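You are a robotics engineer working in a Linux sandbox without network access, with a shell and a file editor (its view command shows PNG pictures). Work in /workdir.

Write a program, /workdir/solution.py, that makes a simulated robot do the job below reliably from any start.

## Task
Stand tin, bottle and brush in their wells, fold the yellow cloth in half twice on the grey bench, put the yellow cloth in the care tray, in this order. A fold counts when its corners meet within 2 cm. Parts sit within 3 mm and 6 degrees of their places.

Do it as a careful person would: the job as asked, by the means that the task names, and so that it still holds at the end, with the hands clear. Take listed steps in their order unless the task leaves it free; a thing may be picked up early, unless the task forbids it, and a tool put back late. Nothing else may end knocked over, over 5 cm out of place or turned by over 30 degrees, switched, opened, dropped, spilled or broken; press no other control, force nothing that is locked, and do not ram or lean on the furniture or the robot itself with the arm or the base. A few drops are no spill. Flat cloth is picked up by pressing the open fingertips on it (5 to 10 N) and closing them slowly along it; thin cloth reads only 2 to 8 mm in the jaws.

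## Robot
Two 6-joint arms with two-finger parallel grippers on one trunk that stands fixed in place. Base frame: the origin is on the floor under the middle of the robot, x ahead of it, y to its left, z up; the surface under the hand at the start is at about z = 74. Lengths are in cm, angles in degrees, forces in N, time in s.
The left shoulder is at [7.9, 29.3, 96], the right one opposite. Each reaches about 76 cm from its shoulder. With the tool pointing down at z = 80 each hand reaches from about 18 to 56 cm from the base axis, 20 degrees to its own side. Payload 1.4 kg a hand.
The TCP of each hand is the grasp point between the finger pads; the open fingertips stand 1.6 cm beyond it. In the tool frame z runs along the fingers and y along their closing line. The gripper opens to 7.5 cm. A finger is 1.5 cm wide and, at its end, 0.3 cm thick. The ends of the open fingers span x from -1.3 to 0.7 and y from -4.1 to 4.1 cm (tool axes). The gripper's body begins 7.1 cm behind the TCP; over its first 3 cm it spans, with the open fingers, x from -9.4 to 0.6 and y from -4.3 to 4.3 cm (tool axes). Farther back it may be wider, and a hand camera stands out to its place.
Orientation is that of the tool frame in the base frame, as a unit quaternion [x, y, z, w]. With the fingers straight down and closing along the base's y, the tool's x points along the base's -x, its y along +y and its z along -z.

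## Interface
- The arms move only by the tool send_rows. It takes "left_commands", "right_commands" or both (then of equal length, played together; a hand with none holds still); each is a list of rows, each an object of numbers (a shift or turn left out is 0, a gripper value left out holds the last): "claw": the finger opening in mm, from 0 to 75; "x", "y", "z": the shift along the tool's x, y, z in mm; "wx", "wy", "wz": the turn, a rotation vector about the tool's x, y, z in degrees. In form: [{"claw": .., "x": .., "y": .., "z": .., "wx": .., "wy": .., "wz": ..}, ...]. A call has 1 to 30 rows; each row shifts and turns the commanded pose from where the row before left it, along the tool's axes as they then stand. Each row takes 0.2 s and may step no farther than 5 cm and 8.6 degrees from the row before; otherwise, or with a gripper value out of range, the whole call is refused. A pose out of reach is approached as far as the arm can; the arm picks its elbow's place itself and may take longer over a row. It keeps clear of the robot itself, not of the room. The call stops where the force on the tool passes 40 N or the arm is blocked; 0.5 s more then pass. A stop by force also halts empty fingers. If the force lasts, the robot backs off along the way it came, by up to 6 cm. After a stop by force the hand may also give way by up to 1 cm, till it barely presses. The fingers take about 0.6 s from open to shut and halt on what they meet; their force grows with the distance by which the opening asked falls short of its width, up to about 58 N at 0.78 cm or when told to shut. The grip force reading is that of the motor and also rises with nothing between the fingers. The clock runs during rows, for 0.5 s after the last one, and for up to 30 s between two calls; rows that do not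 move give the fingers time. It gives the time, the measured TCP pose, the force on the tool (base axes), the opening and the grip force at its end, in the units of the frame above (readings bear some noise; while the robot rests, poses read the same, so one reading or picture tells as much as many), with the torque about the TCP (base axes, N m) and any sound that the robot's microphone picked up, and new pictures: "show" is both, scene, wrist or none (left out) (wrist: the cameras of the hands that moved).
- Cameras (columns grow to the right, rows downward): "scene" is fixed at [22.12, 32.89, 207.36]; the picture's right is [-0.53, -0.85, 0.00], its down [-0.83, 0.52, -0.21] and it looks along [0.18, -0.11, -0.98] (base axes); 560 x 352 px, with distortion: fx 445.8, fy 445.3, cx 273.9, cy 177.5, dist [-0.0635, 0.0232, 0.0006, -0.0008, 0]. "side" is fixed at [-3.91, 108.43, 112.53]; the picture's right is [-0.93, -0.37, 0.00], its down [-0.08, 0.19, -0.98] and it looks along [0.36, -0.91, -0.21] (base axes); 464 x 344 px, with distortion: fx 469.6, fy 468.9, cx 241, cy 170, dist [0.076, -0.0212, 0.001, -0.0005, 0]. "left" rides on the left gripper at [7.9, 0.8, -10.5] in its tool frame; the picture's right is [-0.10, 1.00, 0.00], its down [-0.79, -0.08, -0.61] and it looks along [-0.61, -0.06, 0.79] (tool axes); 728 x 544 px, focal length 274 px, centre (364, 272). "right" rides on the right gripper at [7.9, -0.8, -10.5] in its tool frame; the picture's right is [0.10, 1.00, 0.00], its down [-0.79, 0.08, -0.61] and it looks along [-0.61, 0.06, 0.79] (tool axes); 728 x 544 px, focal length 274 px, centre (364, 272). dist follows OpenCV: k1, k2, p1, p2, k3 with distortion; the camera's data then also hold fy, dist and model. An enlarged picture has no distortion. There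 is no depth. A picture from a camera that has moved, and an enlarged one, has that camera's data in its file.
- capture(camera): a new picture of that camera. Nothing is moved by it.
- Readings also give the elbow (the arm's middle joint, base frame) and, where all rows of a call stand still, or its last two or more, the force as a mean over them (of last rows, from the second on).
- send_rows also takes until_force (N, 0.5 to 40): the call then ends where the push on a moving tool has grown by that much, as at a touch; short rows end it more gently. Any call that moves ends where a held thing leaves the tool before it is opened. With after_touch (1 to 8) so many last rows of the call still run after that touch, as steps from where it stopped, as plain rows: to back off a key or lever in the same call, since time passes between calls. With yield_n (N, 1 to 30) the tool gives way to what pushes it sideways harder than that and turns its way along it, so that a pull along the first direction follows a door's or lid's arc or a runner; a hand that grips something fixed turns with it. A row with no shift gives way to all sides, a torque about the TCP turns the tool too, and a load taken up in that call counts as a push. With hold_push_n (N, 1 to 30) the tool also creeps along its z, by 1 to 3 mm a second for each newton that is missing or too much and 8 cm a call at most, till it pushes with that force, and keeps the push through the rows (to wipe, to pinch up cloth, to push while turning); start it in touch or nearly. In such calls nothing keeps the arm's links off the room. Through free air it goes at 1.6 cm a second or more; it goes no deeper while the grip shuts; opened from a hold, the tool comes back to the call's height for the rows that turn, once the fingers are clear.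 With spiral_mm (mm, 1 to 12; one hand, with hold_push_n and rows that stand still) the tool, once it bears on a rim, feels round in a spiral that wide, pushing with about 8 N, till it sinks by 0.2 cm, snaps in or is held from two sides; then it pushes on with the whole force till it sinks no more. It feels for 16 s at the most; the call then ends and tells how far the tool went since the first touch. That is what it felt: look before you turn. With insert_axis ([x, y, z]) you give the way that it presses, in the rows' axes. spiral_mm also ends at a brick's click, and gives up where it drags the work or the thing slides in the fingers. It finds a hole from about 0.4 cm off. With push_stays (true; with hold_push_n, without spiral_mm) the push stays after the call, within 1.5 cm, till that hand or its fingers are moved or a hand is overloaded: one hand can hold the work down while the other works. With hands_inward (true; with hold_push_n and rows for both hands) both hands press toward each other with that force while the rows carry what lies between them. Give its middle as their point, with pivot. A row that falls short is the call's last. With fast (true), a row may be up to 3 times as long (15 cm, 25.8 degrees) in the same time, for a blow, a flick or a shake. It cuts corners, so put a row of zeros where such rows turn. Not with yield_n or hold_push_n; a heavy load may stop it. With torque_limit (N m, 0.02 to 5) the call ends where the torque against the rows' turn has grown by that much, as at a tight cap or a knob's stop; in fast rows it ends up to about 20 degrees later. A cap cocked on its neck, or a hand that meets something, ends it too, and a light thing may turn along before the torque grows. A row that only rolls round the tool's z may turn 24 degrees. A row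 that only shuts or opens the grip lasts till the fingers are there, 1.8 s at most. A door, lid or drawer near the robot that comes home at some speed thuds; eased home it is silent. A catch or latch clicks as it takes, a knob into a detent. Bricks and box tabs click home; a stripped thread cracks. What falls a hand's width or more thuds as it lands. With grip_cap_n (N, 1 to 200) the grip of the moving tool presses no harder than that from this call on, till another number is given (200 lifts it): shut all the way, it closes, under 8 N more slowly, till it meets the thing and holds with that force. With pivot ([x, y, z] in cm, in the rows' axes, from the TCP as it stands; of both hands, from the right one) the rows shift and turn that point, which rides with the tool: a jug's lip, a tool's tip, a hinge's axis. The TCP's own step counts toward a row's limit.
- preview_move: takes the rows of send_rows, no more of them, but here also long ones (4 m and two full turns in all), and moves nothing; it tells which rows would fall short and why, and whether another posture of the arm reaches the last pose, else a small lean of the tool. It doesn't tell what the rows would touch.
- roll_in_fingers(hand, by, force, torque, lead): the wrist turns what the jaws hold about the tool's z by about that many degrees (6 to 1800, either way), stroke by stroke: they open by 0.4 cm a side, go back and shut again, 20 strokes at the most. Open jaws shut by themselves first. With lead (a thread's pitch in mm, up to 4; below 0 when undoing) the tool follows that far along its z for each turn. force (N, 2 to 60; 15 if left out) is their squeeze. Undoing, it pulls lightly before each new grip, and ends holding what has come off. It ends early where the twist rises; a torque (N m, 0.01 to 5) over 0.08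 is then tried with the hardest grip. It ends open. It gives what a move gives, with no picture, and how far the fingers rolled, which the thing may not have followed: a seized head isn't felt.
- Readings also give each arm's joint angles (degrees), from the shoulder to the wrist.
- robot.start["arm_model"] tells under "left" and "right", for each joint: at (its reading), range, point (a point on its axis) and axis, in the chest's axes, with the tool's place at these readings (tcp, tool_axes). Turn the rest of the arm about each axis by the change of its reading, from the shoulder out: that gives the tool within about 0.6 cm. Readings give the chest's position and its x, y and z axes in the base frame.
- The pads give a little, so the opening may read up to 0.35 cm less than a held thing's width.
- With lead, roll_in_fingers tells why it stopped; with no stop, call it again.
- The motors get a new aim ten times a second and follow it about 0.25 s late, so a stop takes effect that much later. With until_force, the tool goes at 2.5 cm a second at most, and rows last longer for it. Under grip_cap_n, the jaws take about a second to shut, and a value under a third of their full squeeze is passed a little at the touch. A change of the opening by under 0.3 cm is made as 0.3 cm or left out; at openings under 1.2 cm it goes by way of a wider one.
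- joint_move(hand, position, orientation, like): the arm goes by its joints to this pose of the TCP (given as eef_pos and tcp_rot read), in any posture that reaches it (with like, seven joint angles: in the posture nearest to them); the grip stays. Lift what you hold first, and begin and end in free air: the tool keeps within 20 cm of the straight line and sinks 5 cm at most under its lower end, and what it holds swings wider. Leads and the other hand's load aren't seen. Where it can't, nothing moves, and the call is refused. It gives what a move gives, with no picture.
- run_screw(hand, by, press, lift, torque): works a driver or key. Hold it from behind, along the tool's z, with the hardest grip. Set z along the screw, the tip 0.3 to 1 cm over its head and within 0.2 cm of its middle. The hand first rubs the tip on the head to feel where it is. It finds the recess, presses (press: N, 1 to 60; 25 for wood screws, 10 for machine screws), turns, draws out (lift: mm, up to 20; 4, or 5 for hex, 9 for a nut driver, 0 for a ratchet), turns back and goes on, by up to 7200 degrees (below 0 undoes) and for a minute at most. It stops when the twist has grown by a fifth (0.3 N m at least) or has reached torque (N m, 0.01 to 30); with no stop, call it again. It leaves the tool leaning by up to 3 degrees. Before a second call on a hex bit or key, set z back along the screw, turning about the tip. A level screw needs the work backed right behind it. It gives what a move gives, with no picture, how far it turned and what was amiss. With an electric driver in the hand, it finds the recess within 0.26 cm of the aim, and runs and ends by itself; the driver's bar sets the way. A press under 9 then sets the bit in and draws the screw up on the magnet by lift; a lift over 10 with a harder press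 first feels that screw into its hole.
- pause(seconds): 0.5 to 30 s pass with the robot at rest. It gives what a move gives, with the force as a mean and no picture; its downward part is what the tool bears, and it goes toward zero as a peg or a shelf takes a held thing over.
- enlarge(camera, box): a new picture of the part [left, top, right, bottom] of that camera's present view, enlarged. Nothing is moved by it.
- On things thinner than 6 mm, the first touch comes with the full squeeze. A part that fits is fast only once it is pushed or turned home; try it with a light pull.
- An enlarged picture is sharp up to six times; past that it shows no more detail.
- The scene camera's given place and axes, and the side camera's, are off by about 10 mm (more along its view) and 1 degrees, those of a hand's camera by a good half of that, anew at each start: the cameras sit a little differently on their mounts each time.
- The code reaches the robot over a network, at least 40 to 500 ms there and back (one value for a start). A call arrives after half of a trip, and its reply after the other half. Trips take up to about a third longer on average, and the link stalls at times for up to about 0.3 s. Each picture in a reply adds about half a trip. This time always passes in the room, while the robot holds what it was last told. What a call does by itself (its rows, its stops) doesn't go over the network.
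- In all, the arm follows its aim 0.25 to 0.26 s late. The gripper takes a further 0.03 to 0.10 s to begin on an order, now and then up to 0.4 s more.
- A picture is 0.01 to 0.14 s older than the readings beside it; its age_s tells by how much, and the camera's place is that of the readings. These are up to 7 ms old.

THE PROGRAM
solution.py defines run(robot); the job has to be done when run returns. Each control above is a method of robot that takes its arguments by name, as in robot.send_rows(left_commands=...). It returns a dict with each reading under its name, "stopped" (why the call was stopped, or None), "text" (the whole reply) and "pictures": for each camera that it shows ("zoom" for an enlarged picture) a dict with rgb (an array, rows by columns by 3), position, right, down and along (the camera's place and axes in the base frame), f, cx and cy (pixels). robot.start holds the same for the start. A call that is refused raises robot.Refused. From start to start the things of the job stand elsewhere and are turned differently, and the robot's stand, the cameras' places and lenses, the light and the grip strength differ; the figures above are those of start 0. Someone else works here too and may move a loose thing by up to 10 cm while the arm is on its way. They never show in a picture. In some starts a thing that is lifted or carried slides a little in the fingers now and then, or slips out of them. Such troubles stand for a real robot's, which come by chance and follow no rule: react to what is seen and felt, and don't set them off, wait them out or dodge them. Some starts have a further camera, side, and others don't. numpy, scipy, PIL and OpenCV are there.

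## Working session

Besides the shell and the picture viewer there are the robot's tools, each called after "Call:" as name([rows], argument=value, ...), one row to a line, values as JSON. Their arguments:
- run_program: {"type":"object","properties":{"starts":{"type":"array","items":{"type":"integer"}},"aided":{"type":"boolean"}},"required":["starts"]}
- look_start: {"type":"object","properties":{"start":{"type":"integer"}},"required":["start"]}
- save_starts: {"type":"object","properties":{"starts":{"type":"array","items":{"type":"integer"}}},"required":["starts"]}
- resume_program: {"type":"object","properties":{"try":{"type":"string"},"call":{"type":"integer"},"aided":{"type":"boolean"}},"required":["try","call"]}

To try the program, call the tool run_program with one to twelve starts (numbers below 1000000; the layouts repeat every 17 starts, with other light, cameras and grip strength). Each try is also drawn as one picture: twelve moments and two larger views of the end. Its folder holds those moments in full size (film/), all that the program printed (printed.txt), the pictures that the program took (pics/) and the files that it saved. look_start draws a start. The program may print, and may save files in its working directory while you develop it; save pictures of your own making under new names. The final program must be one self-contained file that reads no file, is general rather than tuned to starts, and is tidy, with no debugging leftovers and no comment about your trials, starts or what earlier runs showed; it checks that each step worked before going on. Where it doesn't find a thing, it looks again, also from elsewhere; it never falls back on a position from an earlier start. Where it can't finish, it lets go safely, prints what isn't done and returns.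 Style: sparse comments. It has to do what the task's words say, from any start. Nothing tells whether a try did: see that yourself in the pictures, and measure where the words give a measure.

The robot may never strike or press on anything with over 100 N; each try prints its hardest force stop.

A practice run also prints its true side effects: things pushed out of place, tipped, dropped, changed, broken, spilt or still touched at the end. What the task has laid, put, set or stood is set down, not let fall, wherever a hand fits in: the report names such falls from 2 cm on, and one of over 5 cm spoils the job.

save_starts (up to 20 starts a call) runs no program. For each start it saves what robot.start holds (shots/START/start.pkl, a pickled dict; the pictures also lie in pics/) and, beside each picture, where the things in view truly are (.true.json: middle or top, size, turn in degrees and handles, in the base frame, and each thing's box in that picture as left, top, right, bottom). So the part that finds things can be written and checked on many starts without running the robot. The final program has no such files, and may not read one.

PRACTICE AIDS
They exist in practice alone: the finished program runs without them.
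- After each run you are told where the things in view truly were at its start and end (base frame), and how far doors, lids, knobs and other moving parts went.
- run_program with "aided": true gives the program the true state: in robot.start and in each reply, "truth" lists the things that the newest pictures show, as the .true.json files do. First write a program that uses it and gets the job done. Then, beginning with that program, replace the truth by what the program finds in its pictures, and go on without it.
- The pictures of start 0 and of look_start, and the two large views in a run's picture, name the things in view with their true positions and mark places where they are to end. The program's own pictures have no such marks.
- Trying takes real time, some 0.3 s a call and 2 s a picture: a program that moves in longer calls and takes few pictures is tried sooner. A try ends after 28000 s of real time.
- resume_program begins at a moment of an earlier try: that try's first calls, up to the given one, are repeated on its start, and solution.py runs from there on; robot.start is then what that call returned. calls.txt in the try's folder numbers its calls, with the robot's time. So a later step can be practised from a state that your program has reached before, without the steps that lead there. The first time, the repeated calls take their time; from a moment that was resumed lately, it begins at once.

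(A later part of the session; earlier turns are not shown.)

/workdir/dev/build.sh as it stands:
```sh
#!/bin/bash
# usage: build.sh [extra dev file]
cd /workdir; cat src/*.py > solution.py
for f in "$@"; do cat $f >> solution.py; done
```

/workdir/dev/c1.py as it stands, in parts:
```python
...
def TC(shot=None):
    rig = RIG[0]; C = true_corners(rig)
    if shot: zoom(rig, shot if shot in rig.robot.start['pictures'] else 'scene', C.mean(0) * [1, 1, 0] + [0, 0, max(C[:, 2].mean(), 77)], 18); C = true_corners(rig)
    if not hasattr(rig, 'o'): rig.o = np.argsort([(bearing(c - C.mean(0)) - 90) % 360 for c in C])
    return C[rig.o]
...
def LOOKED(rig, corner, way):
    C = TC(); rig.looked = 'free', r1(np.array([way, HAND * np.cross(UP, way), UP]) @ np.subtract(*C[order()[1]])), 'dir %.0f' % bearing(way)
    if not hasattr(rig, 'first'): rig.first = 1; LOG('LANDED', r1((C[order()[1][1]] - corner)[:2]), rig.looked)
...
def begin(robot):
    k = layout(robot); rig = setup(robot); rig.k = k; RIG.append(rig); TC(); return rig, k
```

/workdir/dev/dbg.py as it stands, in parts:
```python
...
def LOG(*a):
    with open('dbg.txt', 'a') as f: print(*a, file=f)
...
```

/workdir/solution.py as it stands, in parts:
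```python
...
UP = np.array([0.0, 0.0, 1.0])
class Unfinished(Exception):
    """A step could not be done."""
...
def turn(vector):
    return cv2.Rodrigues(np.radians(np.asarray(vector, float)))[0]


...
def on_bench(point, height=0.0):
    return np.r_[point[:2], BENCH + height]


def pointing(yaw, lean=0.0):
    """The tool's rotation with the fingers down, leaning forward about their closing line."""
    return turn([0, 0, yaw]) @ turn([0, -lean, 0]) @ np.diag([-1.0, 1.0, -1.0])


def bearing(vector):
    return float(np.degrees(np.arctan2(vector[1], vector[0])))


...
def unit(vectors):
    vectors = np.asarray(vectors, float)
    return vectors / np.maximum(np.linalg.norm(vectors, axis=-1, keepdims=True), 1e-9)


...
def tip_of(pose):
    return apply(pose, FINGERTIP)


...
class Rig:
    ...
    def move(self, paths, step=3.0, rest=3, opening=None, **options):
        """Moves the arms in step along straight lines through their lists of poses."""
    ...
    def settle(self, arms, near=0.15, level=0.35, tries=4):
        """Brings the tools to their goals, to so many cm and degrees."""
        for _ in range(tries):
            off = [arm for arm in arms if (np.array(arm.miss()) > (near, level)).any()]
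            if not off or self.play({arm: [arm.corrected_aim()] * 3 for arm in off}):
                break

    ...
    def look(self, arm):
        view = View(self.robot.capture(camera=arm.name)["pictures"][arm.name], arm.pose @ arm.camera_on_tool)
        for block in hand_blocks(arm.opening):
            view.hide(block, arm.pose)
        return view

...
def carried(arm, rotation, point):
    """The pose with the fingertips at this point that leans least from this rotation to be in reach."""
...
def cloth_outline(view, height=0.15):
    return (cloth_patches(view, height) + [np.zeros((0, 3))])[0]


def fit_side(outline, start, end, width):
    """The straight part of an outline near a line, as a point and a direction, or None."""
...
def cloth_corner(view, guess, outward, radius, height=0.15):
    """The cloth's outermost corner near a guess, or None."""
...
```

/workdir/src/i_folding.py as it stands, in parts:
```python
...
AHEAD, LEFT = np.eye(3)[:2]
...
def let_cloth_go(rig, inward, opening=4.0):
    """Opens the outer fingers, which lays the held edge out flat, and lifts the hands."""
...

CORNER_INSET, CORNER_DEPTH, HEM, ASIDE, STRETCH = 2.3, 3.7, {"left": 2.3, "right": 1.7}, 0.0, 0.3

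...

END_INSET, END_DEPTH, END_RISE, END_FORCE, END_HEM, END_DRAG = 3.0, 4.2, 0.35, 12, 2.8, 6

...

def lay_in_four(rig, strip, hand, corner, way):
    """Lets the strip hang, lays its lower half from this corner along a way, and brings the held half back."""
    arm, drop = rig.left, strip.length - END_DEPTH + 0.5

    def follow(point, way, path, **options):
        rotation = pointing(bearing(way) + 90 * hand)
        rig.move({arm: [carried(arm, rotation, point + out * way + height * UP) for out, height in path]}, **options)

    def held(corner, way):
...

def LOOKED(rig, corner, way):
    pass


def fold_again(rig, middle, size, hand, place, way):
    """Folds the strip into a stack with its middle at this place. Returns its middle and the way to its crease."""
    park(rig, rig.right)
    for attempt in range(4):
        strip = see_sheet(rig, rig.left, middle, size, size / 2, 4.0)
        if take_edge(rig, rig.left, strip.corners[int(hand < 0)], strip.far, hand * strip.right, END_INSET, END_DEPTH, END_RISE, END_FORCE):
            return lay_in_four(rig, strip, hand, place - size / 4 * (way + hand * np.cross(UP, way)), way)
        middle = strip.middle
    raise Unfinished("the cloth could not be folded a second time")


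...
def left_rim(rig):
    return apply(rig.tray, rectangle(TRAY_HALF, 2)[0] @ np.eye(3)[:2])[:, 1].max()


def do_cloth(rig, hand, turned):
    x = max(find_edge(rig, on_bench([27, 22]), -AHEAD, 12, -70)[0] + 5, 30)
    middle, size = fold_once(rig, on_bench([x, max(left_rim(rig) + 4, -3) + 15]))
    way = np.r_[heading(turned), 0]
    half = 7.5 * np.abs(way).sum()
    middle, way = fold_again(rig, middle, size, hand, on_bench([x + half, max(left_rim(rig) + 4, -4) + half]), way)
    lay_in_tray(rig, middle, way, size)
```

```bash
cd /workdir && grep -h "^def " dev/cl[0-7].py dev/c2.py | sort | uniq -c | awk '{$1="";print}' | cut -c5-70 | tr '\n' ';'; echo; cat dev/c2.py | cut -c1-260; for f in dev/x1[0-8].py; do echo "## $f"; cut -c1-200 $f | head -9; done | cut -c1-200 | head -70
```

```text
 approach(rig, poses, opening, height):; carried(arm, R0, point):; carried(arm, R0, point, axis=None, least=0):; carry(rig, V, inw, e):; carry(rig, V, middle, inw, e):; corner(rig, *idx, fixed=None):; crease(rig, end, other):; fold1(rig, V):; fold1c(rig, V, K):; fold1z(rig, V, K):; fold2(rig, V, middle):; fold2(rig, V, near, far):; fold2c(rig, V, middle):; fold2z(rig, V, middle):; fold_one(rig, V):; fold_two(rig, S, middle):; fold_two(rig, V, middle):; gaps2(rig, tag, C=None):; gaps2(rig, tag, inw, e):; glide(rig, start, end, spin, force=4):; go(rig, rows, **kw):; go(rig, rows, **kw): return rig.move({a: [r[a] for r in rows] for; lay(rig, R0, end, way, V, top=17.5, slope=1.4, roll=0):; lay(rig, p, end, way, yaw, length, roll):; layout(robot):; let_go(rig, arms, way, V):; let_go(rig, inward, V):; level_pose(arm, point, line, least=-25):; level_pose(arm, point, line, least=0):; level_rotation(arm, point, line):; level_rotation(arm, point, line, also=None):; on_bench(p, h=0): return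 np.r_[p[:2], BENCH + h]; ordered(rig):; press(rig, poses, force):; rel(C, ref, way): return np.array([(C - ref) @ way, (C - ref) @ n; rel(C, ref, way): return np.array([(C - ref) @ way, (C - ref) @ n; release(rig, arms, way, wipe, height, W=2.0):; release(rig, ways, wipe=4.0, height=0.9, W=4.0):; resync(arm):; rise(rig, arms, height, **kw):; scoop(rig, jobs, force=6):; scoop3(rig, name, V):; scoop_pose(arm, edge, inw, S):; scoop_pose(arm, edge, inw, S, least=-25):; scoop_pose(arm, edge, inw, yaw, S):; seen_corners(rig, arm, K, which, width=3.0):; shut(rig, arms, force, slow=False):; slide(rig, V):; take(rig, arm, edge, inw, S, side=None, tries=3, blind=False):; tip_corner(outline, corner, outward, radius):; tip_of(P): return apply(P, FINGERTIP); tip_pose(point, rotation):; together(R0, points, axis, least=0):; truth(rig, tag, side=True):; turn_strip(rig, direction):; upright(yaw, lean=0): return pointing([0, 0, 0], yaw, lean)[:3, :; zfold(rig, tag, held, free, near, direction, S, layers):;
def scoop3(rig, name, V):
    arms = rig.arms
    C0 = TC('scene'); pair = {rig.left: [0, 3], rig.right: [1, 2]}
    u = unit(on_bench(C0[1] + C0[2]) - on_bench(C0[0] + C0[3])); far = np.cross(UP, u)
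    plan = V['plan']   # (opening, outer finger's travel, tilt, lift)
    W, _, tilt0, _ = plan[0]; inward, poses, edges0 = {}, {}, {}
    for arm in arms:
        e = inward[arm] = arm.side * u; P = C0[pair[arm]]
        edge = on_bench(P.mean(0)); edge = edges0[arm] = edge + e * ((P @ e).min() - edge @ e) + 2.5 * far
        t = np.radians(tilt0)
        for lean in range(0, 41, 5):
            poses[arm] = tip_pose(edge + (W / 2 * np.cos(t) - V['gap']) * e + W / 2 * np.sin(t) * UP, turn(tilt0 * np.cross(e, UP)) @ pointing(bearing(e) + 90 * arm.side, lean))
            if arm.reaches(poses[arm], 1.5): break
    hover(rig, poses, 4, W)
    p = Press(rig, poses, V['force'])
    def state(tag):
        for arm in arms: rig.robot.enlarge(camera=arm.name, box=[264, 110, 464, 280])
        C = TC(); LOG(tag, *[(arm.name[0], 'in', r1((C[pair[arm]] - edges0[arm]) @ inward[arm]), 'z', r1(C[pair[arm], 2] - BENCH), 'tips', r1(np.sort((tips(arm) - edges0[arm]) @ inward[arm])), 'F %.0f' % arm.force[2], 'w', arm.opening) for arm in arms])
    def mid(w, s, t, lift): return s + w / 2 * np.cos(np.radians(t)), lift + abs(w / 2 * np.sin(np.radians(t)) - 0.12) 
    for j, (a, b) in enumerate(zip(plan, plan[1:])):
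        a, b = np.array(a, float), np.array(b, float); n = max(int(round((a[0] - b[0]) / 0.35)), 1); aims = {arm: [] for arm in arms}; ops = []
        m = int(max(1, abs(b[2] - a[2]) / 6 / n + 0.99, (b[1] - a[1]) / 0.5 / n + 0.99))
        for k in range(1, n * m + 1):
            c = a + (b - a) * k / n / m; d = np.array(mid(*c)) - mid(*a); ops.append(a[0] + (b[0] - a[0]) * ((k - 1) // m + 1) / n)
            for arm in arms:
                ch = np.r_[(c[2] - a[2]) * np.cross(inward[arm], UP), d[0] * inward[arm] + d[1] * UP]
                aims[arm].append(about(tip_of(p.aims[arm]), ch) @ p.aims[arm])
                if k == n * m: p.aims[arm] = aims[arm][-1]; p.poses[arm] = about(tip_of(p.poses[arm]), ch) @ p.poses[arm]
        rig.play({arm: x + x[-1:] for arm, x in aims.items()}, dict.fromkeys(arms, ops))
        if j == 0:
            for _ in range(3):
                if max(abs((tip_of(p.poses[arm]) - tip_of(arm.pose)) @ inward[arm]) for arm in arms) < 0.25: break
                p.adjust(0.7); rig.play({arm: [p.aims[arm]] * 3 for arm in arms})
            state(' PUSHED')
            for arm in arms: p.aims[arm] = shifted(p.aims[arm], -0.6 * ((tip_of(p.aims[arm]) - tip_of(arm.pose)) @ inward[arm]) * inward[arm])
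    rig.play({arm: [aim] * 4 for arm, aim in p.aims.items()}, dict.fromkeys(arms, [0]), grip_cap_n=200)
    p.anchor(); pts = {a: on_bench(tip_of(a.pose)) for a in arms}
    def at(a, out, h, slant): return carried(a, turn(slant * np.cross(inward[a], UP)) @ pointing(bearing(inward[a]) + 90 * a.side, 5), pts[a] - out * inward[a] + h * UP)
    rig.move({a: [at(a, 0, 4, 0)] for a in arms}, step=0.8); state(' LIFT'); C = TC()
    LOG('RES', name, *[(a.name[0], 'top%+.1f' % ((C0[pair[a][0]] - C0[pair[a][1]]) @ inward[a]), 'w', a.opening, 'in', r1((C[pair[a]] - tip_of(a.pose)) @ inward[a]), 'up', r1(C[pair[a], 2] - tip_of(a.pose)[2])) for a in arms])
    rig.move({a: [at(a, (pts[a] - edges0[a]) @ inward[a] - 1.8, 1.0, 25)] for a in arms}, step=0.8)
    P = {a: a.as_true(a.goal, a.errors) for a in arms}; up = {a: P[a][:3, 1] * np.sign(P[a][:3, 1] @ inward[a]) for a in arms}; ops = [1.3, 2, 2.7, 3.4, 4.1, 4.1]
    rig.play({a: [a.aim_for(shifted(P[a], o / 2 * up[a])) for o in ops] for a in arms}, dict.fromkeys(arms, ops))
    rig.move({a: [shifted(P[a], 2.05 * up[a] - out * inward[a] + h * UP) for out, h in ((4, 0.5), (4.5, 6))] for a in arms}, step=0.8)
PT = dict(
    A=dict(force=4, gap=0.8, plan=[(4.4, 0, 12, 0), (2.3, 2.0, 12, 0), (2.3, 2.0, 4, 0), (1.25, 3.0, -22, 0)]),
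    B=dict(force=5, gap=0.8, plan=[(3.0, 0, 18, 0), (3.0, 3.3, 18, 0), (1.25, 4.8, 5, 1.0)]),
    C=dict(force=6, gap=0.6, plan=[(2.9, 0, 8, 0), (2.2, 0.9, 8, 0), (1.25, 1.8, -22, 0)]),
    D=dict(force=14, gap=0.8, plan=[(4.4, 0, 35, 0), (4.4, 4.3, 35, 0), (1.25, 4.8, 35, 0)]),
    E=dict(force=8, gap=0.8, plan=[(4.4, 0, 10, 0), (2.0, 2.6, 10, 0), (1.25, 3.3, -8, 0.3)]),
    F=dict(force=8, gap=0.8, plan=[(2.3, 0, 20, 0), (1.3, 2.3, 20, 0), (1.25, 2.5, 20, 0)]))
## dev/x10.py
@guarded
def run(robot):
    k = layout(robot); rig = setup(robot); z = k % 3 != 2
    V = dict(S1=dict(depth=(3.4, 2.8)[k // 6 % 2], gap=0.7, rise=(0.12, 0.2)[k % 2], follow=1, inset=3.0, force=6, pace=1), z=z, hang=28.4, hem=1.9, h=(1.0, 1.8)[k // 3 % 2], open=4.0, rfollow=1 if z 
             S2=dict(depth=3.4, gap=0.7, rise=0.35, follow=1, inset=(7.0, 5.5)[k // 6 % 2], force=6, pace=1), z2=k % 2 == 0, hem2=1.9, h2=1.6, wipe2=0 if k % 2 == 0 else 4)
    LOG('V', V)
    K = slide(rig, V)
    m = fold1z(rig, V, K)
    fold2z(rig, V, m)
## dev/x11.py
def rows_between(a, b, n):
    out = []; cur = a
    for s in np.linspace(0, 1, n + 1)[1:]:
        nxt = between(a, b, s); st = inverse(cur) @ nxt; cur = nxt
        out.append(dict(zip(("x", "y", "z", "wx", "wy", "wz"), np.r_[10 * st[:3, 3], turn_vector(st[:3, :3])].round(4).tolist())))
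    return out
@guarded
def run(robot):
    k = layout(robot); robot = Spy(robot); rig = Rig(robot); L, R = rig.left, rig.right
## dev/x12.py
@guarded
def run(robot):
    k = layout(robot); rig = setup(robot)
    S1 = dict(kind='side', depth=(3.4, 3.9, 2.6)[k % 3], gap=0.7, rise=0.2, follow=(1, 0.5)[k // 3 % 2], inset=(2.0, 3.0)[k // 6 % 2], force=6, pace=1, hem=0, h=1.6, open=3.5, rfollow=1)
    S2 = dict(kind='side', depth=(3.4, 3.9)[k % 2], gap=0.7, rise=0.75, follow=(0.8, 0.3)[k // 2 % 2], inset=(2.0, 3.0)[k // 6 % 2], force=6, pace=1, hem=0, h=1.9, open=3.5, rfollow=1)
    V = dict(S1=S1, S2=S2, dir1=-35, dir2=0); LOG('V', V)
    slide(rig, V)
    fold_two(rig, V, fold_one(rig, V))
## dev/x13.py
@guarded
def run(robot):
    k = layout(robot); rig = setup(robot)
    S1 = dict(kind='end', depth=3.7, gap=(0.7, -0.6)[k // 6 % 2], rise=(0.12, 0.0)[k // 6 % 2], follow=1, inset=3.0, force=7, pace=1, hem=(3.0, 2.4), h=1.8, open=4.0, rfollow=1, leans=(10, 15, 20, 25,
    if k >= 6: S1['depth'] = 4.6; S1['hem'] = (3.6, 3.2)
    V = dict(S1=S1, W2=7.4, at=(3.0, 5.0, 7.0)[k % 3], force=(6, 12)[k // 3 % 2], pace=2); LOG('V', V)
    slide(rig, V)
    fold_two(rig, V, fold_one(rig, V))
## dev/x14.py
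@guarded
def run(robot):
    k = layout(robot); rig = setup(robot)
    S1 = dict(kind='end', depth=3.7, gap=0.7, rise=0.12, follow=1, inset=(2.0, 2.6)[k % 2], force=7, pace=1, hem=(3.0, 1.9), h=1.8, open=4.0, rfollow=1, leans=(10, 15, 20, 25, 30, 35))
    depth, gap = [(6.3, -0.8), (7.9, -0.8), (7.9, -1.6)][k % 3]
    S2 = dict(depth=depth, gap=gap, rise=0, follow=1, inset=2.0, insetR=2.5, force=7, pace=1, leans=(25, 30, 35), dir=10, drag=17, release=('pinned', 'free')[k // 3 == 2], over=1.5, pin=5, h=2.4)
    V = dict(S1=S1); LOG('V', k, S1['inset'], S2)
    slide(rig, V)
    fold_one(rig, V)
## dev/x15.py
@guarded
def run(robot):
    k = layout(robot); rig = setup(robot)
    S1 = dict(kind='end', depth=3.7, gap=0.7, rise=0.12, follow=1, inset=(2.0, 2.6)[k % 2], force=7, pace=1, hem=(2.8, 2.1), h=1.8, open=4.0, rfollow=1, leans=(10, 15, 20, 25, 30, 35))
    S2 = dict(inset=(2.5, 4.5, 7.0)[k % 3], flap=(2.6, 3.4)[k // 3 % 2], apex=(9, 12)[k // 6 % 2], roll=45, roll2=40, h=1.2, k=k)
    V = dict(S1=S1); LOG('V', k, S1['inset'], S2)
    slide(rig, V)
    fold_one(rig, V)
    fold_two(rig, S2)
## dev/x16.py
@guarded
def run(robot):
    k = layout(robot); rig = setup(robot); rng = np.random.default_rng(k); L = rig.left
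    S1 = dict(kind='end', depth=3.7, gap=0.7, rise=0.12, follow=1, inset=2.6, force=7, pace=1, hem=(2.8, 2.1), h=1.8, open=4.0, rfollow=1, leans=(10, 15, 20, 25, 30, 35))
    V = dict(S1=S1); slide(rig, V); fold_one(rig, V); park(rig, rig.right); T = lambda idx: true_corners(rig)[rig.o][idx]
    for t in range(12):
        W, yaw, lean, force, speed = [v[rng.integers(len(v))] for v in ((0, 0, 5), (0, -80), (0, 20), (2, 4, 8), (0.7, 3.5))]
        lead, tail = ([0, 3], [1, 2])[::1 if T([0, 3]).mean(0)[1] < 34 else -1]
        way = unit(on_bench(T(lead).mean(0)) - on_bench(T(tail).mean(0))); far = np.cross(UP, way); far *= np.sign(far[0])
```

```bash
cd /workdir && grep -l "insetR=2.5" runs/*/solution.py | tr '\n' ' '; echo; grep -l "W2=7.4" runs/*/solution.py | tr '\n' ' '; echo; grep -l "dir1=-35" runs/*/solution.py | tr '\n' ' '; echo; cut -c1-250 dev/cl7.py | sed -n '/def turn_strip/,$p'; for f in $(grep -l "insetR=2.5" runs/*/solution.py); do d=$(dirname $f); echo == $d; grep -v '^  #' $d/dbg.txt | grep -E '^[A-Z]' | sed -e 's/[][(),{}:]//g' | tr -d "'" | cut -c1-150 | tail -5; done
```

```text
runs/029_start0/solution.py runs/029_start1/solution.py runs/029_start10/solution.py runs/029_start11/solution.py runs/029_start2/solution.py runs/029_start3/solution.py runs/029_start4/solution.py runs/029_start5/solution.py runs/029_start6/solution.py runs/029_start7/solution.py runs/029_start8/solution.py runs/029_start9/solution.py 
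runs/021_start0/solution.py runs/021_start1/solution.py runs/021_start10/solution.py runs/021_start11/solution.py runs/021_start2/solution.py runs/021_start3/solution.py runs/021_start4/solution.py runs/021_start5/solution.py runs/021_start6/solution.py runs/021_start7/solution.py runs/021_start8/solution.py runs/021_start9/solution.py 
runs/020_start0/solution.py runs/020_start1/solution.py runs/020_start10/solution.py runs/020_start11/solution.py runs/020_start2/solution.py runs/020_start3/solution.py runs/020_start4/solution.py runs/020_start5/solution.py runs/020_start6/solution.py runs/020_start7/solution.py runs/020_start8/solution.py runs/020_start9/solution.py 
def turn_strip(rig, direction):
    L, R = rig.left, rig.right; C = true_corners(rig)[rig.o]; l, r = on_bench(C[[0, 3]].mean(0)), on_bench(C[[1, 2]].mean(0))
    u = unit(l - r); v = np.cross(u, UP); start = {L: l - 4 * u + 6 * v, R: r + 4 * u + 6 * v}
    u2 = np.r_[heading(direction), 0]; v2 = np.cross(u2, UP)
    r2 = np.array([max(rig.tray[0, 3] - 24.5 + 2, 26), max(rig.tray[1, 3] + 18 + 3, -4) + 15 * u2[0], BENCH])
    end = {R: r2 + 4 * u2 + 6 * v2}; end[L] = end[R] + norm(start[L] - start[R]) * u2
    glide(rig, start, end, direction - bearing(u)); C2 = truth(rig, 'turned', False)[rig.o]
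    u3 = unit(on_bench(C2[[0, 3]].mean(0)) - on_bench(C2[[1, 2]].mean(0)))
    LOG('TURNED', '%.0f' % bearing(u3), 'before', rel(C[[0, 1]] - C[[3, 2]] + BENCH * UP, 0, u), 'after', rel(C2[[0, 1]] - C2[[3, 2]] + BENCH * UP, 0, u3))
    return r2 + 15 * u2 + 7 * v2
class Rest(Press):
    def __init__(self, rig, poses, force):
        self.rig, self.poses, self.force, self.ff = rig, dict(poses), force, 1.6
        self.aims = {a: a.aim for a in poses}
        for _ in range(7):
            if all(abs(force - a.force[2]) < 1.3 for a in poses): break
            self.adjust(0.0); rig.play({a: [self.aims[a]] * 3 for a in poses})
def fold_two(rig, S, middle):
    L, R = arms = rig.left, rig.right; K = find_cloth(rig, middle, 24); C = true_corners(rig)[rig.o]
    HELD, FREE = [1, 2], [0, 3]; T = lambda idx: true_corners(rig)[rig.o][idx]
    o = on_bench(C[HELD].mean(0)); inw = unit(on_bench(C[FREE].mean(0)) - o); across = np.cross(UP, inw); width = np.sort((o - K) @ across)[2:].mean(); LOG('strip width', width)
    o = o + inw * (((C[HELD] - o) @ inw).max()) + across * ((C[HELD] - o) @ across).min()
    c = {L: o - S['inset'] * across, R: o - (min(width, 15.3) - S['insetR']) * across}
    poses = {a: scoop_pose(a, c[a], inw, bearing(inw) - a.side * 90, S) for a in arms}
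    for a, P in poses.items(): rig.jump(a, carried(a, P[:3, :3], tip_of(P) + 12 * UP + 7 * a.side * across))
    go(rig, [{a: shifted(P, 4 * UP) for a, P in poses.items()}], opening=S['depth'] + S['gap'], show='wrist')
    p = Press(rig, poses, S['force'])
    for a in arms:
        t = tips(a); t = t[np.argsort(t @ inw)]; LOG('tips down', a.name, 'lean %.0f' % np.degrees(np.arccos(-poses[a][2, 2])), ((t - c[a]) @ inw).round(2), t[:, 2], a.force)
    p.anchor(); p.shut(S['pace'], {a: S['follow'] * 0.175 * inw for a in arms}); truth(rig, 'shut')
    shut = rel(T(HELD), tip_of(L.pose), inw); side = (T(HELD).mean(0) - tip_of(L.pose)) @ across; hem = (tip_of(L.pose) - T(HELD).mean(0)) @ inw
    p.rise(5, 0.1); truth(rig, 'lift')
    LOG('TAKE2', 'w', L.opening, R.opening, 'shut', shut, 'lift', rel(T(HELD), tip_of(L.pose), inw))
    if min(L.opening, R.opening) < 0.09 or T(HELD)[:, 2].min() < BENCH + 0.8: raise Unfinished('no grip')
    line = tip_of(p.poses[L]) - tip_of(p.poses[R]); span = norm(line[:2]); way = np.r_[heading(S['dir']), 0]; across = np.cross(UP, way)
    near = np.array([max(rig.tray[0, 3] - 24.5 + 4, 28), max(rig.tray[1, 3] + 18 + 4, -3) + 7.5, BENCH])
    spin = turn([0, 0, S['dir'] + 90 - bearing(line)]); R0 = {a: spin @ p.poses[a][:3, :3] for a in arms}
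    start = {a: near + a.side * span / 2 * across for a in arms}; n = 30.3 - S['depth'] + 0.7
    at = lambda base, k, h: {a: carried(a, R0[a], base[a] + k * way + h * UP) for a in arms}
    go(rig, [{a: carried(a, P[:3, :3], on_bench(tip_of(P), 14) + 5 * inw) for a, P in p.poses.items()}, at(start, 5, n), at(start, -3, n + 2.5)], step=1.5, rest=6)
    truth(rig, 'hang'); LOG('HANG2', rel(T(FREE), tip_of(L.pose), way))
    go(rig, [at(start, -1, n - 0.2), at(start, 3.5, n - 3), at(start, S['drag'], n - S['drag'] + 4.0)], step=1.2, show='wrist')
    truth(rig, 'half'); F0 = T(FREE); F = on_bench(F0.mean(0)); LOG('HALF2', rel(F0, tip_of(L.pose), way))
    reach = hem if S['release'] == 'pinned' else S['depth'] - 0.7
    end = {L: F - side * across + reach * way}; end[R] = end[L] - span * across
    if S['release'] == 'pinned':
        go(rig, [at(end, 7, 8.5), at(end, 0, 5), at(end, -S['over'], 3.6), at(end, -S['over'], 2.6)], step=1.0)
        go(rig, [at(end, 0, 1.3)], step=0.6); rig.settle(arms, 0.15, 1.0, 2)
        p = Rest(rig, at(end, 0, 0.8), S['pin']); truth(rig, 'down'); LOG('DOWN2', 'held', rel(T(HELD), F, way), 'free', rel(T(FREE), F, way), 'tip', rel(tip_of(L.pose), F, way))
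        p.anchor(); p.fingers([0.5, 1.3], 0.3 * way); p.fingers(list(np.arange(1.65, S['depth'] + S['gap'] + 0.2, 0.35)), 0.175 * way)
        truth(rig, 'open'); LOG('OPEN2', 'held', rel(T(HELD), F, way), 'free', rel(T(FREE), F, way))
        p.rise(6); rig.look(L)
    else:
        go(rig, [at(end, 6, 8.5), at(end, 1.5, 5), at(end, -0.8, 4), at(end, 0, S['h'])], step=1.0); rig.settle(arms, 0.15, 1.0, 2)
        truth(rig, 'down'); LOG('DOWN2', 'held', rel(T(HELD), F, way), 'free', rel(T(FREE), F, way), 'tip', rel(tip_of(L.pose), F, way))
        let_go(rig, {a: way for a in arms}, dict(open=6.5, rfollow=1))
    for a in arms: rig.move({a: [carried(a, a.pose[:3, :3], on_bench(tip_of(a.pose), 10) + 5 * a.side * across)]}); park(rig, a)
    C = truth(rig, 'fold2', False)
    LOG('GAPS2', 'held', rel(T(HELD), F, way), 'free', rel(T(FREE), F, way), 'max %.1f' % max(norm(a - b) for a in C for b in C))
== runs/029_start0
HANG1 0.2 2.5 3.3 -0.2 -1.4 2.6
HALF1 -18.8 1.0 0.1 -17.0 -3.3 0.1
GAPS1 held -0.6 -0.3 0.3 0.5 0.7 1.1 free 0.5 -0.3 0.1 -0.8 -0.1 0.1 max 30.0
TURNED 75 before -0.3 0.6 0.2 0.7 -0.5 1.0 after -0.3 0.7 0.2 0.7 -0.5 0.6
UNFINISHED reach right 38.94 13.58 74.   164.50325715074774
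== runs/029_start1
HANG1 -1.9 2.1 3.4 0.2 -1.8 2.0
HALF1 -18.6 2.2 0.1 -18.8 -3.4 0.1
GAPS1 held -0.5 -0.4 0.4 0.5 0.6 0.8 free 0.3 -0.0 0.1 -0.3 -0.1 0.1 max 30.3
TURNED 79 before -0.4 0.5 0.3 0.6 -0.5 0.7 after 0.1 0.4 0.6 0.3 -0.6 0.6
UNFINISHED reach right 47.12  1.95 74.   168.83920435766004
== runs/029_start10
V 10 2.0 depth 7.9 gap -0.8 rise 0 follow 1 inset 2.0 insetR 2.5 force 7 pace 1 leans 25 30 35 dir 10 drag 17 release pinned over 1.5 pin 5 h 2.4
SLID wanted -10.17  -8.26  -1.24 -10.37 got -9.64 -7.25 -0.45 -8.7 
UNFINISHED reach2 left 30.15 35.64 88.06
== runs/029_start11
HANG1 -1.0 2.5 3.4 -0.2 -2.4 2.5
HALF1 -19.0 1.8 0.1 -18.4 -3.6 0.1
GAPS1 held -0.6 -0.3 0.6 0.3 0.3 0.7 free 0.7 -0.0 0.1 -0.4 0.0 0.1 max 30.2
TURNED 81 before -0.3 0.6 0.5 0.3 -0.3 0.6 after -0.3 1.4 0.0 0.3 -0.4 0.5
UNFINISHED reach right 46.49  3.05 74.   171.11364478374605
== runs/029_start2
HANG1 1.2 3.1 4.0 -0.7 -1.3 2.2
HALF1 -18.2 2.4 0.1 -19.4 -2.0 0.1
GAPS1 held -0.9 -0.4 0.1 1.2 0.3 0.8 free 0.4 0.0 0.1 -0.9 0.0 0.1 max 30.2
TURNED 77 before -0.4 0.9 0.0 0.3 -1.2 0.7 after -0.4 1.6 0.0 0.2 -1.2 0.4
UNFINISHED reach right 40.87  6.75 74.   166.7337106383427
== runs/029_start3
HANG1 -1.4 2.9 3.5 -0.7 -1.9 2.3
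HALF1 -18.3 2.4 0.1 -18.3 -3.0 0.1
GAPS1 held -0.3 0.1 0.5 0.6 0.6 1.0 free 0.7 -0.2 0.1 -1.0 -0.1 0.1 max 30.3
TURNED 83 before 0.1 0.3 0.4 0.6 -0.6 0.9 after -0.3 1.4 0.0 0.5 -0.4 0.7
UNFINISHED reach right 47.76  2.33 74.   173.04895747674516
== runs/029_start4
HANG1 0.7 2.4 3.5 -0.8 -1.5 2.3
HALF1 -18.8 2.2 0.1 -19.7 -2.1 0.1
GAPS1 held 0.4 0.0 0.5 0.9 0.4 0.6 free 0.2 -0.1 0.1 -0.8 -0.0 0.1 max 30.3
TURNED 77 before 0.0 -0.4 0.4 0.5 -0.9 0.5 after 0.5 -0.2 0.3 0.4 -0.8 0.3
UNFINISHED reach right 43.55  3.04 74.   166.78394413306108
== runs/029_start5
HANG1 -1.3 3.1 3.4 -0.5 -1.8 2.0
HALF1 -18.8 3.0 0.1 -19.7 -2.7 0.1
GAPS1 held -0.5 -0.6 0.4 0.6 0.4 0.7 free 0.2 -0.1 0.1 -0.6 -0.1 0.1 max 30.3
TURNED 77 before -0.6 0.5 0.3 0.4 -0.6 0.6 after -0.4 0.6 0.6 0.3 -0.7 0.4
UNFINISHED reach right 47.98  4.31 74.   166.73139951200352
== runs/029_start6
V 6 2.0 depth 6.3 gap -0.8 rise 0 follow 1 inset 2.0 insetR 2.5 force 7 pace 1 leans 25 30 35 dir 10 drag 17 release free over 1.5 pin 5 h 2.4
SLID wanted -7.43 -0.18 -13.12  -1.26 got  -5.8    0.8  -12.6   -0.09
UNFINISHED reach2 left 29.99 38.8  88.06
== runs/029_start7
HANG1 0.0 2.5 3.5 0.1 -2.8 3.2
HALF1 -18.9 1.5 0.1 -17.7 -4.2 0.1
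GAPS1 held -0.2 -0.4 0.7 0.9 2.1 2.2 free 0.5 -0.2 0.1 -0.9 -0.2 0.1 max 30.2
TURNED 47 before -0.4 0.2 0.6 2.1 -0.8 2.1 after -0.3 0.8 0.0 2.0 -0.3 1.8
UNFINISHED reach right 46.62  1.75 74.   146.16493767384318
== runs/029_start8
HANG1 -1.2 2.0 3.8 0.1 -1.3 2.6
HALF1 -18.0 2.1 0.1 -18.4 -2.2 0.1
GAPS1 held -0.2 -0.1 0.4 0.4 0.5 0.8 free 0.5 -0.1 0.1 -0.1 -0.0 0.1 max 30.2
TURNED 73 before -0.1 0.2 0.3 0.5 -0.4 0.7 after -0.1 0.5 0.4 0.3 -0.3 0.5
UNFINISHED reach right 49.21  4.47 74.   163.439674086791
== runs/029_start9
HANG1 -1.8 3.1 4.1 1.4 -1.7 2.3
HALF1 -17.6 2.2 0.1 -17.8 -2.9 0.1
GAPS1 held 0.0 -0.2 0.3 0.3 0.6 0.6 free 0.1 0.0 0.1 -0.2 -0.1 0.1 max 30.3
TURNED 77 before -0.2 -0.0 0.2 0.6 -0.3 0.5 after -0.1 -0.0 0.2 0.4 -0.2 0.4
UNFINISHED reach right 41.67  2.02 74.   167.03382806583232
```

```bash
cd /workdir && for d in runs/021_* runs/020_*; do echo -n "${d#runs/} "; grep -v '^  #' $d/dbg.txt | grep -E '^(TAKE2|PINCH|GAPS2|UNF|GRIP|RES|DOWN2)' | sed -e 's/[][(),{}:]//g' | tr -d "'" | tr -s ' ' | cut -c1-140 | tail -3 | tr '\n' '|'; echo; done; grep -h '^V' runs/021_start[0-5]/dbg.txt | sed 's/.*W2/W2/'
```

```text
021_start0 GAPS2 hang z 1.0 1.4 0.7 -3.0 x -1.2 -0.3 0.4 1.1 end y 0.6 0.2 -0.9 0.1 x -1.6 -0.6 1.1 1.2 z 0.2 0.3 0.0 -0.7 max 3.2|
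021_start1 UNFINISHED reach2 left 42.57 -6.22 82. |
021_start10 GAPS2 hang z 0.3 0.3 0.7 -1.2 x -0.1 0.8 -0.3 -0.4 end y 0.6 0.3 -2.1 1.2 x -0.2 0.9 -0.9 0.2 z -0.1 -0.2 0.5 -0.3 max 3.7|
021_start11 GAPS2 hang z -0.6 -0.9 1.0 0.6 x 1.5 1.7 -0.7 -2.5 end y 1.5 2.5 -3.6 -0.4 x -0.4 1.6 0.8 -2.0 z 0.2 -0.1 0.1 -0.1 max 6.1|
021_start2 GAPS2 hang z 0.6 -0.2 0.6 -0.9 x -1.4 -0.6 1.8 0.2 end y 0.8 1.3 -3.4 1.3 x -2.1 -1.7 5.8 -1.9 z 0.8 -0.1 -0.3 -0.3 max 9.1|
021_start3 GAPS2 hang z 1.5 0.4 0.0 -2.0 x -1.3 0.2 0.9 0.1 end y -0.9 0.0 -1.1 1.9 x -1.3 0.4 0.3 0.6 z 0.0 0.2 -0.1 -0.1 max 3.4|
021_start4 UNFINISHED reach2 left 39.88 -3.91 82. |
021_start5 GAPS2 hang z 0.6 0.2 0.4 -1.3 x 0.9 -0.4 0.3 -0.8 end y -2.1 0.7 -1.3 2.7 x -2.0 0.4 1.1 0.5 z -0.3 0.3 0.4 -0.3 max 5.4|
021_start6 GAPS2 hang z 0.8 -2.2 0.2 1.0 x -2.0 2.1 4.2 -4.3 end y 0.8 2.4 -2.5 -0.7 x -1.3 1.4 4.2 -4.2 z -0.1 0.9 -0.2 -0.5 max 8.6|
021_start7 GAPS2 hang z 0.1 0.3 0.5 -1.0 x 0.6 -0.2 0.3 -0.6 end y 0.1 0.4 -2.6 2.0 x -0.8 -0.3 1.1 -0.0 z 0.4 0.0 -0.2 -0.2 max 4.7|
021_start8 GAPS2 hang z -0.2 -0.2 0.8 -0.2 x -0.4 -0.2 1.2 -0.6 end y 0.4 2.0 -2.8 0.4 x -1.6 0.3 1.8 -0.5 z -0.2 -0.4 1.0 -0.4 max 5.2|
021_start9 GAPS2 hang z 0.3 2.3 -1.1 -1.5 x -0.6 -1.4 3.1 -1.1 end y -1.3 -1.5 0.5 2.3 x -1.6 -2.9 3.8 0.7 z 0.2 -0.0 -0.0 -0.0 max 6.9|
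020_start0 TAKE2 0 w 0.17 0.19 -1.4 0.5 5.6 -3.0 2.0 0.1 |GAPS2 held -3.2 -0.5 0.2 5.3 -5.0 0.3 free 4.3 9.6 1.3 -1.9 -9.1 0.2 max 19.7|
020_start1 TAKE2 0 w 0.17 0.22 -2.5 0.4 5.0 -3.6 1.7 0.1 |GAPS2 held -0.1 -2.4 0.4 2.4 -7.1 0.4 free 2.1 5.1 0.1 -3.5 1.0 0.2 max 9.2|
020_start10 TAKE2 1 w 0.0 0.0 -2.6 -0.7 0.1 -1.4 1.7 0.1 |TAKE2 2 w 0.0 0.06 -2.7 -1.0 0.1 -1.5 1.1 0.1 |UNFINISHED no grip|
020_start11 TAKE2 0 w 0.18 0.2 -1.8 0.8 4.0 -3.8 2.2 0.1 |GAPS2 held -0.0 -2.4 0.3 1.1 -11.2 1.8 free 6.3 3.7 0.4 -2.9 -0.7 0.1 max 13.9|
020_start2 TAKE2 0 w 0.14 0.22 -1.1 0.2 4.7 -3.2 1.8 0.2 |GAPS2 held -0.2 -1.7 2.1 9.0 -14.7 4.1 free 5.3 7.0 0.1 -5.4 -5.5 -0.2 max 21.5|
020_start3 TAKE2 0 w 0.17 0.25 -2.0 0.4 3.8 -2.4 2.0 0.1 |GAPS2 held -0.7 -3.2 0.5 5.6 -7.0 0.9 free 4.4 6.5 0.1 -4.0 -4.0 0.7 max 13.4|
020_start4 TAKE2 0 w 0.19 0.22 -1.5 0.6 4.4 -1.9 0.6 3.1 |GAPS2 held -0.3 -1.2 0.3 0.1 -1.5 0.3 free -0.2 -0.9 0.1 -2.7 -3.2 0.1 max 3.3|
020_start5 TAKE2 0 w 0.22 0.22 -1.5 0.6 4.4 -1.8 0.6 3.5 |GAPS2 held 2.2 -2.9 1.6 2.3 -3.5 2.1 free -1.2 1.2 0.6 -3.6 -2.6 0.1 max 5.7|
020_start6 TAKE2 0 w 0.14 0.2 -1.8 0.4 5.4 -3.4 -0.1 0.1 |GAPS2 held -1.8 -0.6 0.4 5.0 -13.2 1.1 free 2.7 6.2 1.2 -0.1 -6.3 0.1 max 19.8|
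020_start7 TAKE2 0 w 0.16 0.23 -2.8 0.5 5.4 -3.8 -0.1 0.1 |GAPS2 held -1.2 -0.9 0.1 5.2 -6.3 0.3 free 6.5 10.0 1.0 -4.6 -8.5 0.1 max 21.6|
020_start8 UNFINISHED no grip|
020_start9 TAKE2 0 w 0.21 0.21 -2.5 -0.1 4.6 -4.2 0.8 0.1 |GAPS2 held -1.1 -1.8 0.1 3.2 -7.9 0.3 free 4.3 6.3 0.1 -1.5 -4.6 0.1 max 13.4|
W2': 7.4, 'at': 3.0, 'force': 6, 'pace': 2}
W2': 7.4, 'at': 5.0, 'force': 6, 'pace': 2}
W2': 7.4, 'at': 7.0, 'force': 6, 'pace': 2}
W2': 7.4, 'at': 3.0, 'force': 12, 'pace': 2}
W2': 7.4, 'at': 5.0, 'force': 12, 'pace': 2}
W2': 7.4, 'at': 7.0, 'force': 12, 'pace': 2}
```

```bash
cd /workdir && cp -r src bak/src_f && python3 - <<'E'
import re
s=open('src/i_folding.py').read()
a=s.index('def lay_in_four'); b=s.index('def LOOKED')
s=s[:a]+'''def lay_in_four(rig, strip, corner):
    """Turns the strip over, drags its free end to this corner, and brings the held end back on to it."""
    arm, way, drop = rig.left, -LEFT, strip.length - END_DEPTH + 0.5

    def follow(point, way, path, yaw=None, **options):
        rotation = pointing(bearing(way) + 90 if yaw is None else yaw)
        rig.move({arm: [carried(arm, rotation, point + out * way + height * UP) for out, height in path]}, **options)

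    def held(corner, way):
        return corner + END_INSET * np.cross(UP, way) + END_HEM * way

    # The strip trails askew behind a hand that holds it off its middle.
    drag = turn([0, 0, -np.degrees((strip.width / 2 - END_INSET) / 18)]) @ way
    end = held(corner, way) + (drop - 4) * way
    if ROLL:
        follow(end, drag, [(-drop - END_DRAG - 8, 8), (-drop - END_DRAG - 16, ROLL)], 0, step=1.5, rest=2)
        follow(end, drag, [(-drop - END_DRAG, ROLL), (-END_DRAG - 5, LOW), (0, LOW)], 0, step=1.2, rest=2)
    else:
        follow(on_bench(tip_of(arm.pose)), way, [(1, 7), (3, 16), (3, 25), (3, drop + 5)], step=1.2, rest=0)
        follow(end, drag, [(-drop - END_DRAG, drop + 4)], 0, step=1.5, rest=8)
        follow(end, drag, [(-drop - END_DRAG + 3, drop), (-drop - END_DRAG + 10, drop - 5), (-END_DRAG - 3, LOW), (0, LOW)], 0, step=1.2, rest=2)
    LOOKED(rig, corner, way)
    for stop, radius in (((15, 11.5), 9), ((8, 9.5), 5), ((4, 6.3), 3)):
        follow(held(corner, way), way, [stop], step=1.0)
        view, along = rig.look(arm), np.cross(UP, way)
        seen = cloth_corner(view, corner, -unit(way + along), radius, 0.3)
        if seen is not None:
            corner = seen
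            side = fit_side(cloth_outline(view, 0.3), corner + 0.5 * along, corner + 14 * along, 2.5)
            way = np.cross(side[1], UP) if side and radius > 3 else way
    if seen is None:
        raise Unfinished("the strip's free end was not seen")
    follow(held(corner, way), way, [(2.2, 4.5), (0.5, 2.9), (0, 2.1)], step=1.0)
    rig.settle([arm], 0.15, 1.0, 2)
    let_cloth_go(rig, {arm: way}, 4.5)
    return corner + strip.width / 2 * (way + np.cross(UP, way)), way


'''+s[b:]
s=s.replace("return lay_in_four(rig, strip, hand, place - size / 4 * (way + hand * np.cross(UP, way)), way)","return lay_in_four(rig, strip, place - size / 4 * (way + hand * np.cross(UP, way)))")
s=s.replace("END_HEM, END_DRAG = 3.0, 4.2, 0.35, 12, 2.8, 6","END_HEM, END_DRAG, ROLL, LOW = 3.0, 4.2, 0.35, 12, 2.8, 15, 0, 9")
s=s.replace('{"left": 2.3, "right": 1.7}, 0.0, 0.3','{"left": 3.0, "right": 2.2}, 0.3, 0.3')
open('src/i_folding.py','w').write(s)
E
cat > dev/y2.py <<'E'
@guarded
def run(robot):
    global END_INSET, ROLL, END_DRAG, LOW
    rig, k = begin(robot)
    END_INSET = (3, 4.5, 6.5)[k % 3]; ROLL, END_DRAG = [(0, 20), (16, 14), (0, 20), (22, 14)][k // 3]; LOW = 9 if k // 3 != 2 else 12; LOG('V', END_INSET, ROLL, LOW)
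    do_cloth(rig, 1, -90)
E
python3 - <<'E'
s=open('/workdir/dev/c1.py').read()
s=s.replace("    C = TC(); rig.looked =","    C = TC('side'); rig.looked =")
open('/workdir/dev/c1.py','w').write(s)
s=open('/workdir/src/i_folding.py').read()
s=s.replace("on_bench([x + half, max(left_rim(rig) + 4, -4) + half])","on_bench([x + half, max(left_rim(rig) + 5.5, -3) + half])")
open('/workdir/src/i_folding.py','w').write(s)
E
dev/build.sh dev/dbg.py dev/c1.py dev/y2.py && python3 -c "import ast;ast.parse(open('solution.py').read())"
```

```text
(no output)
```

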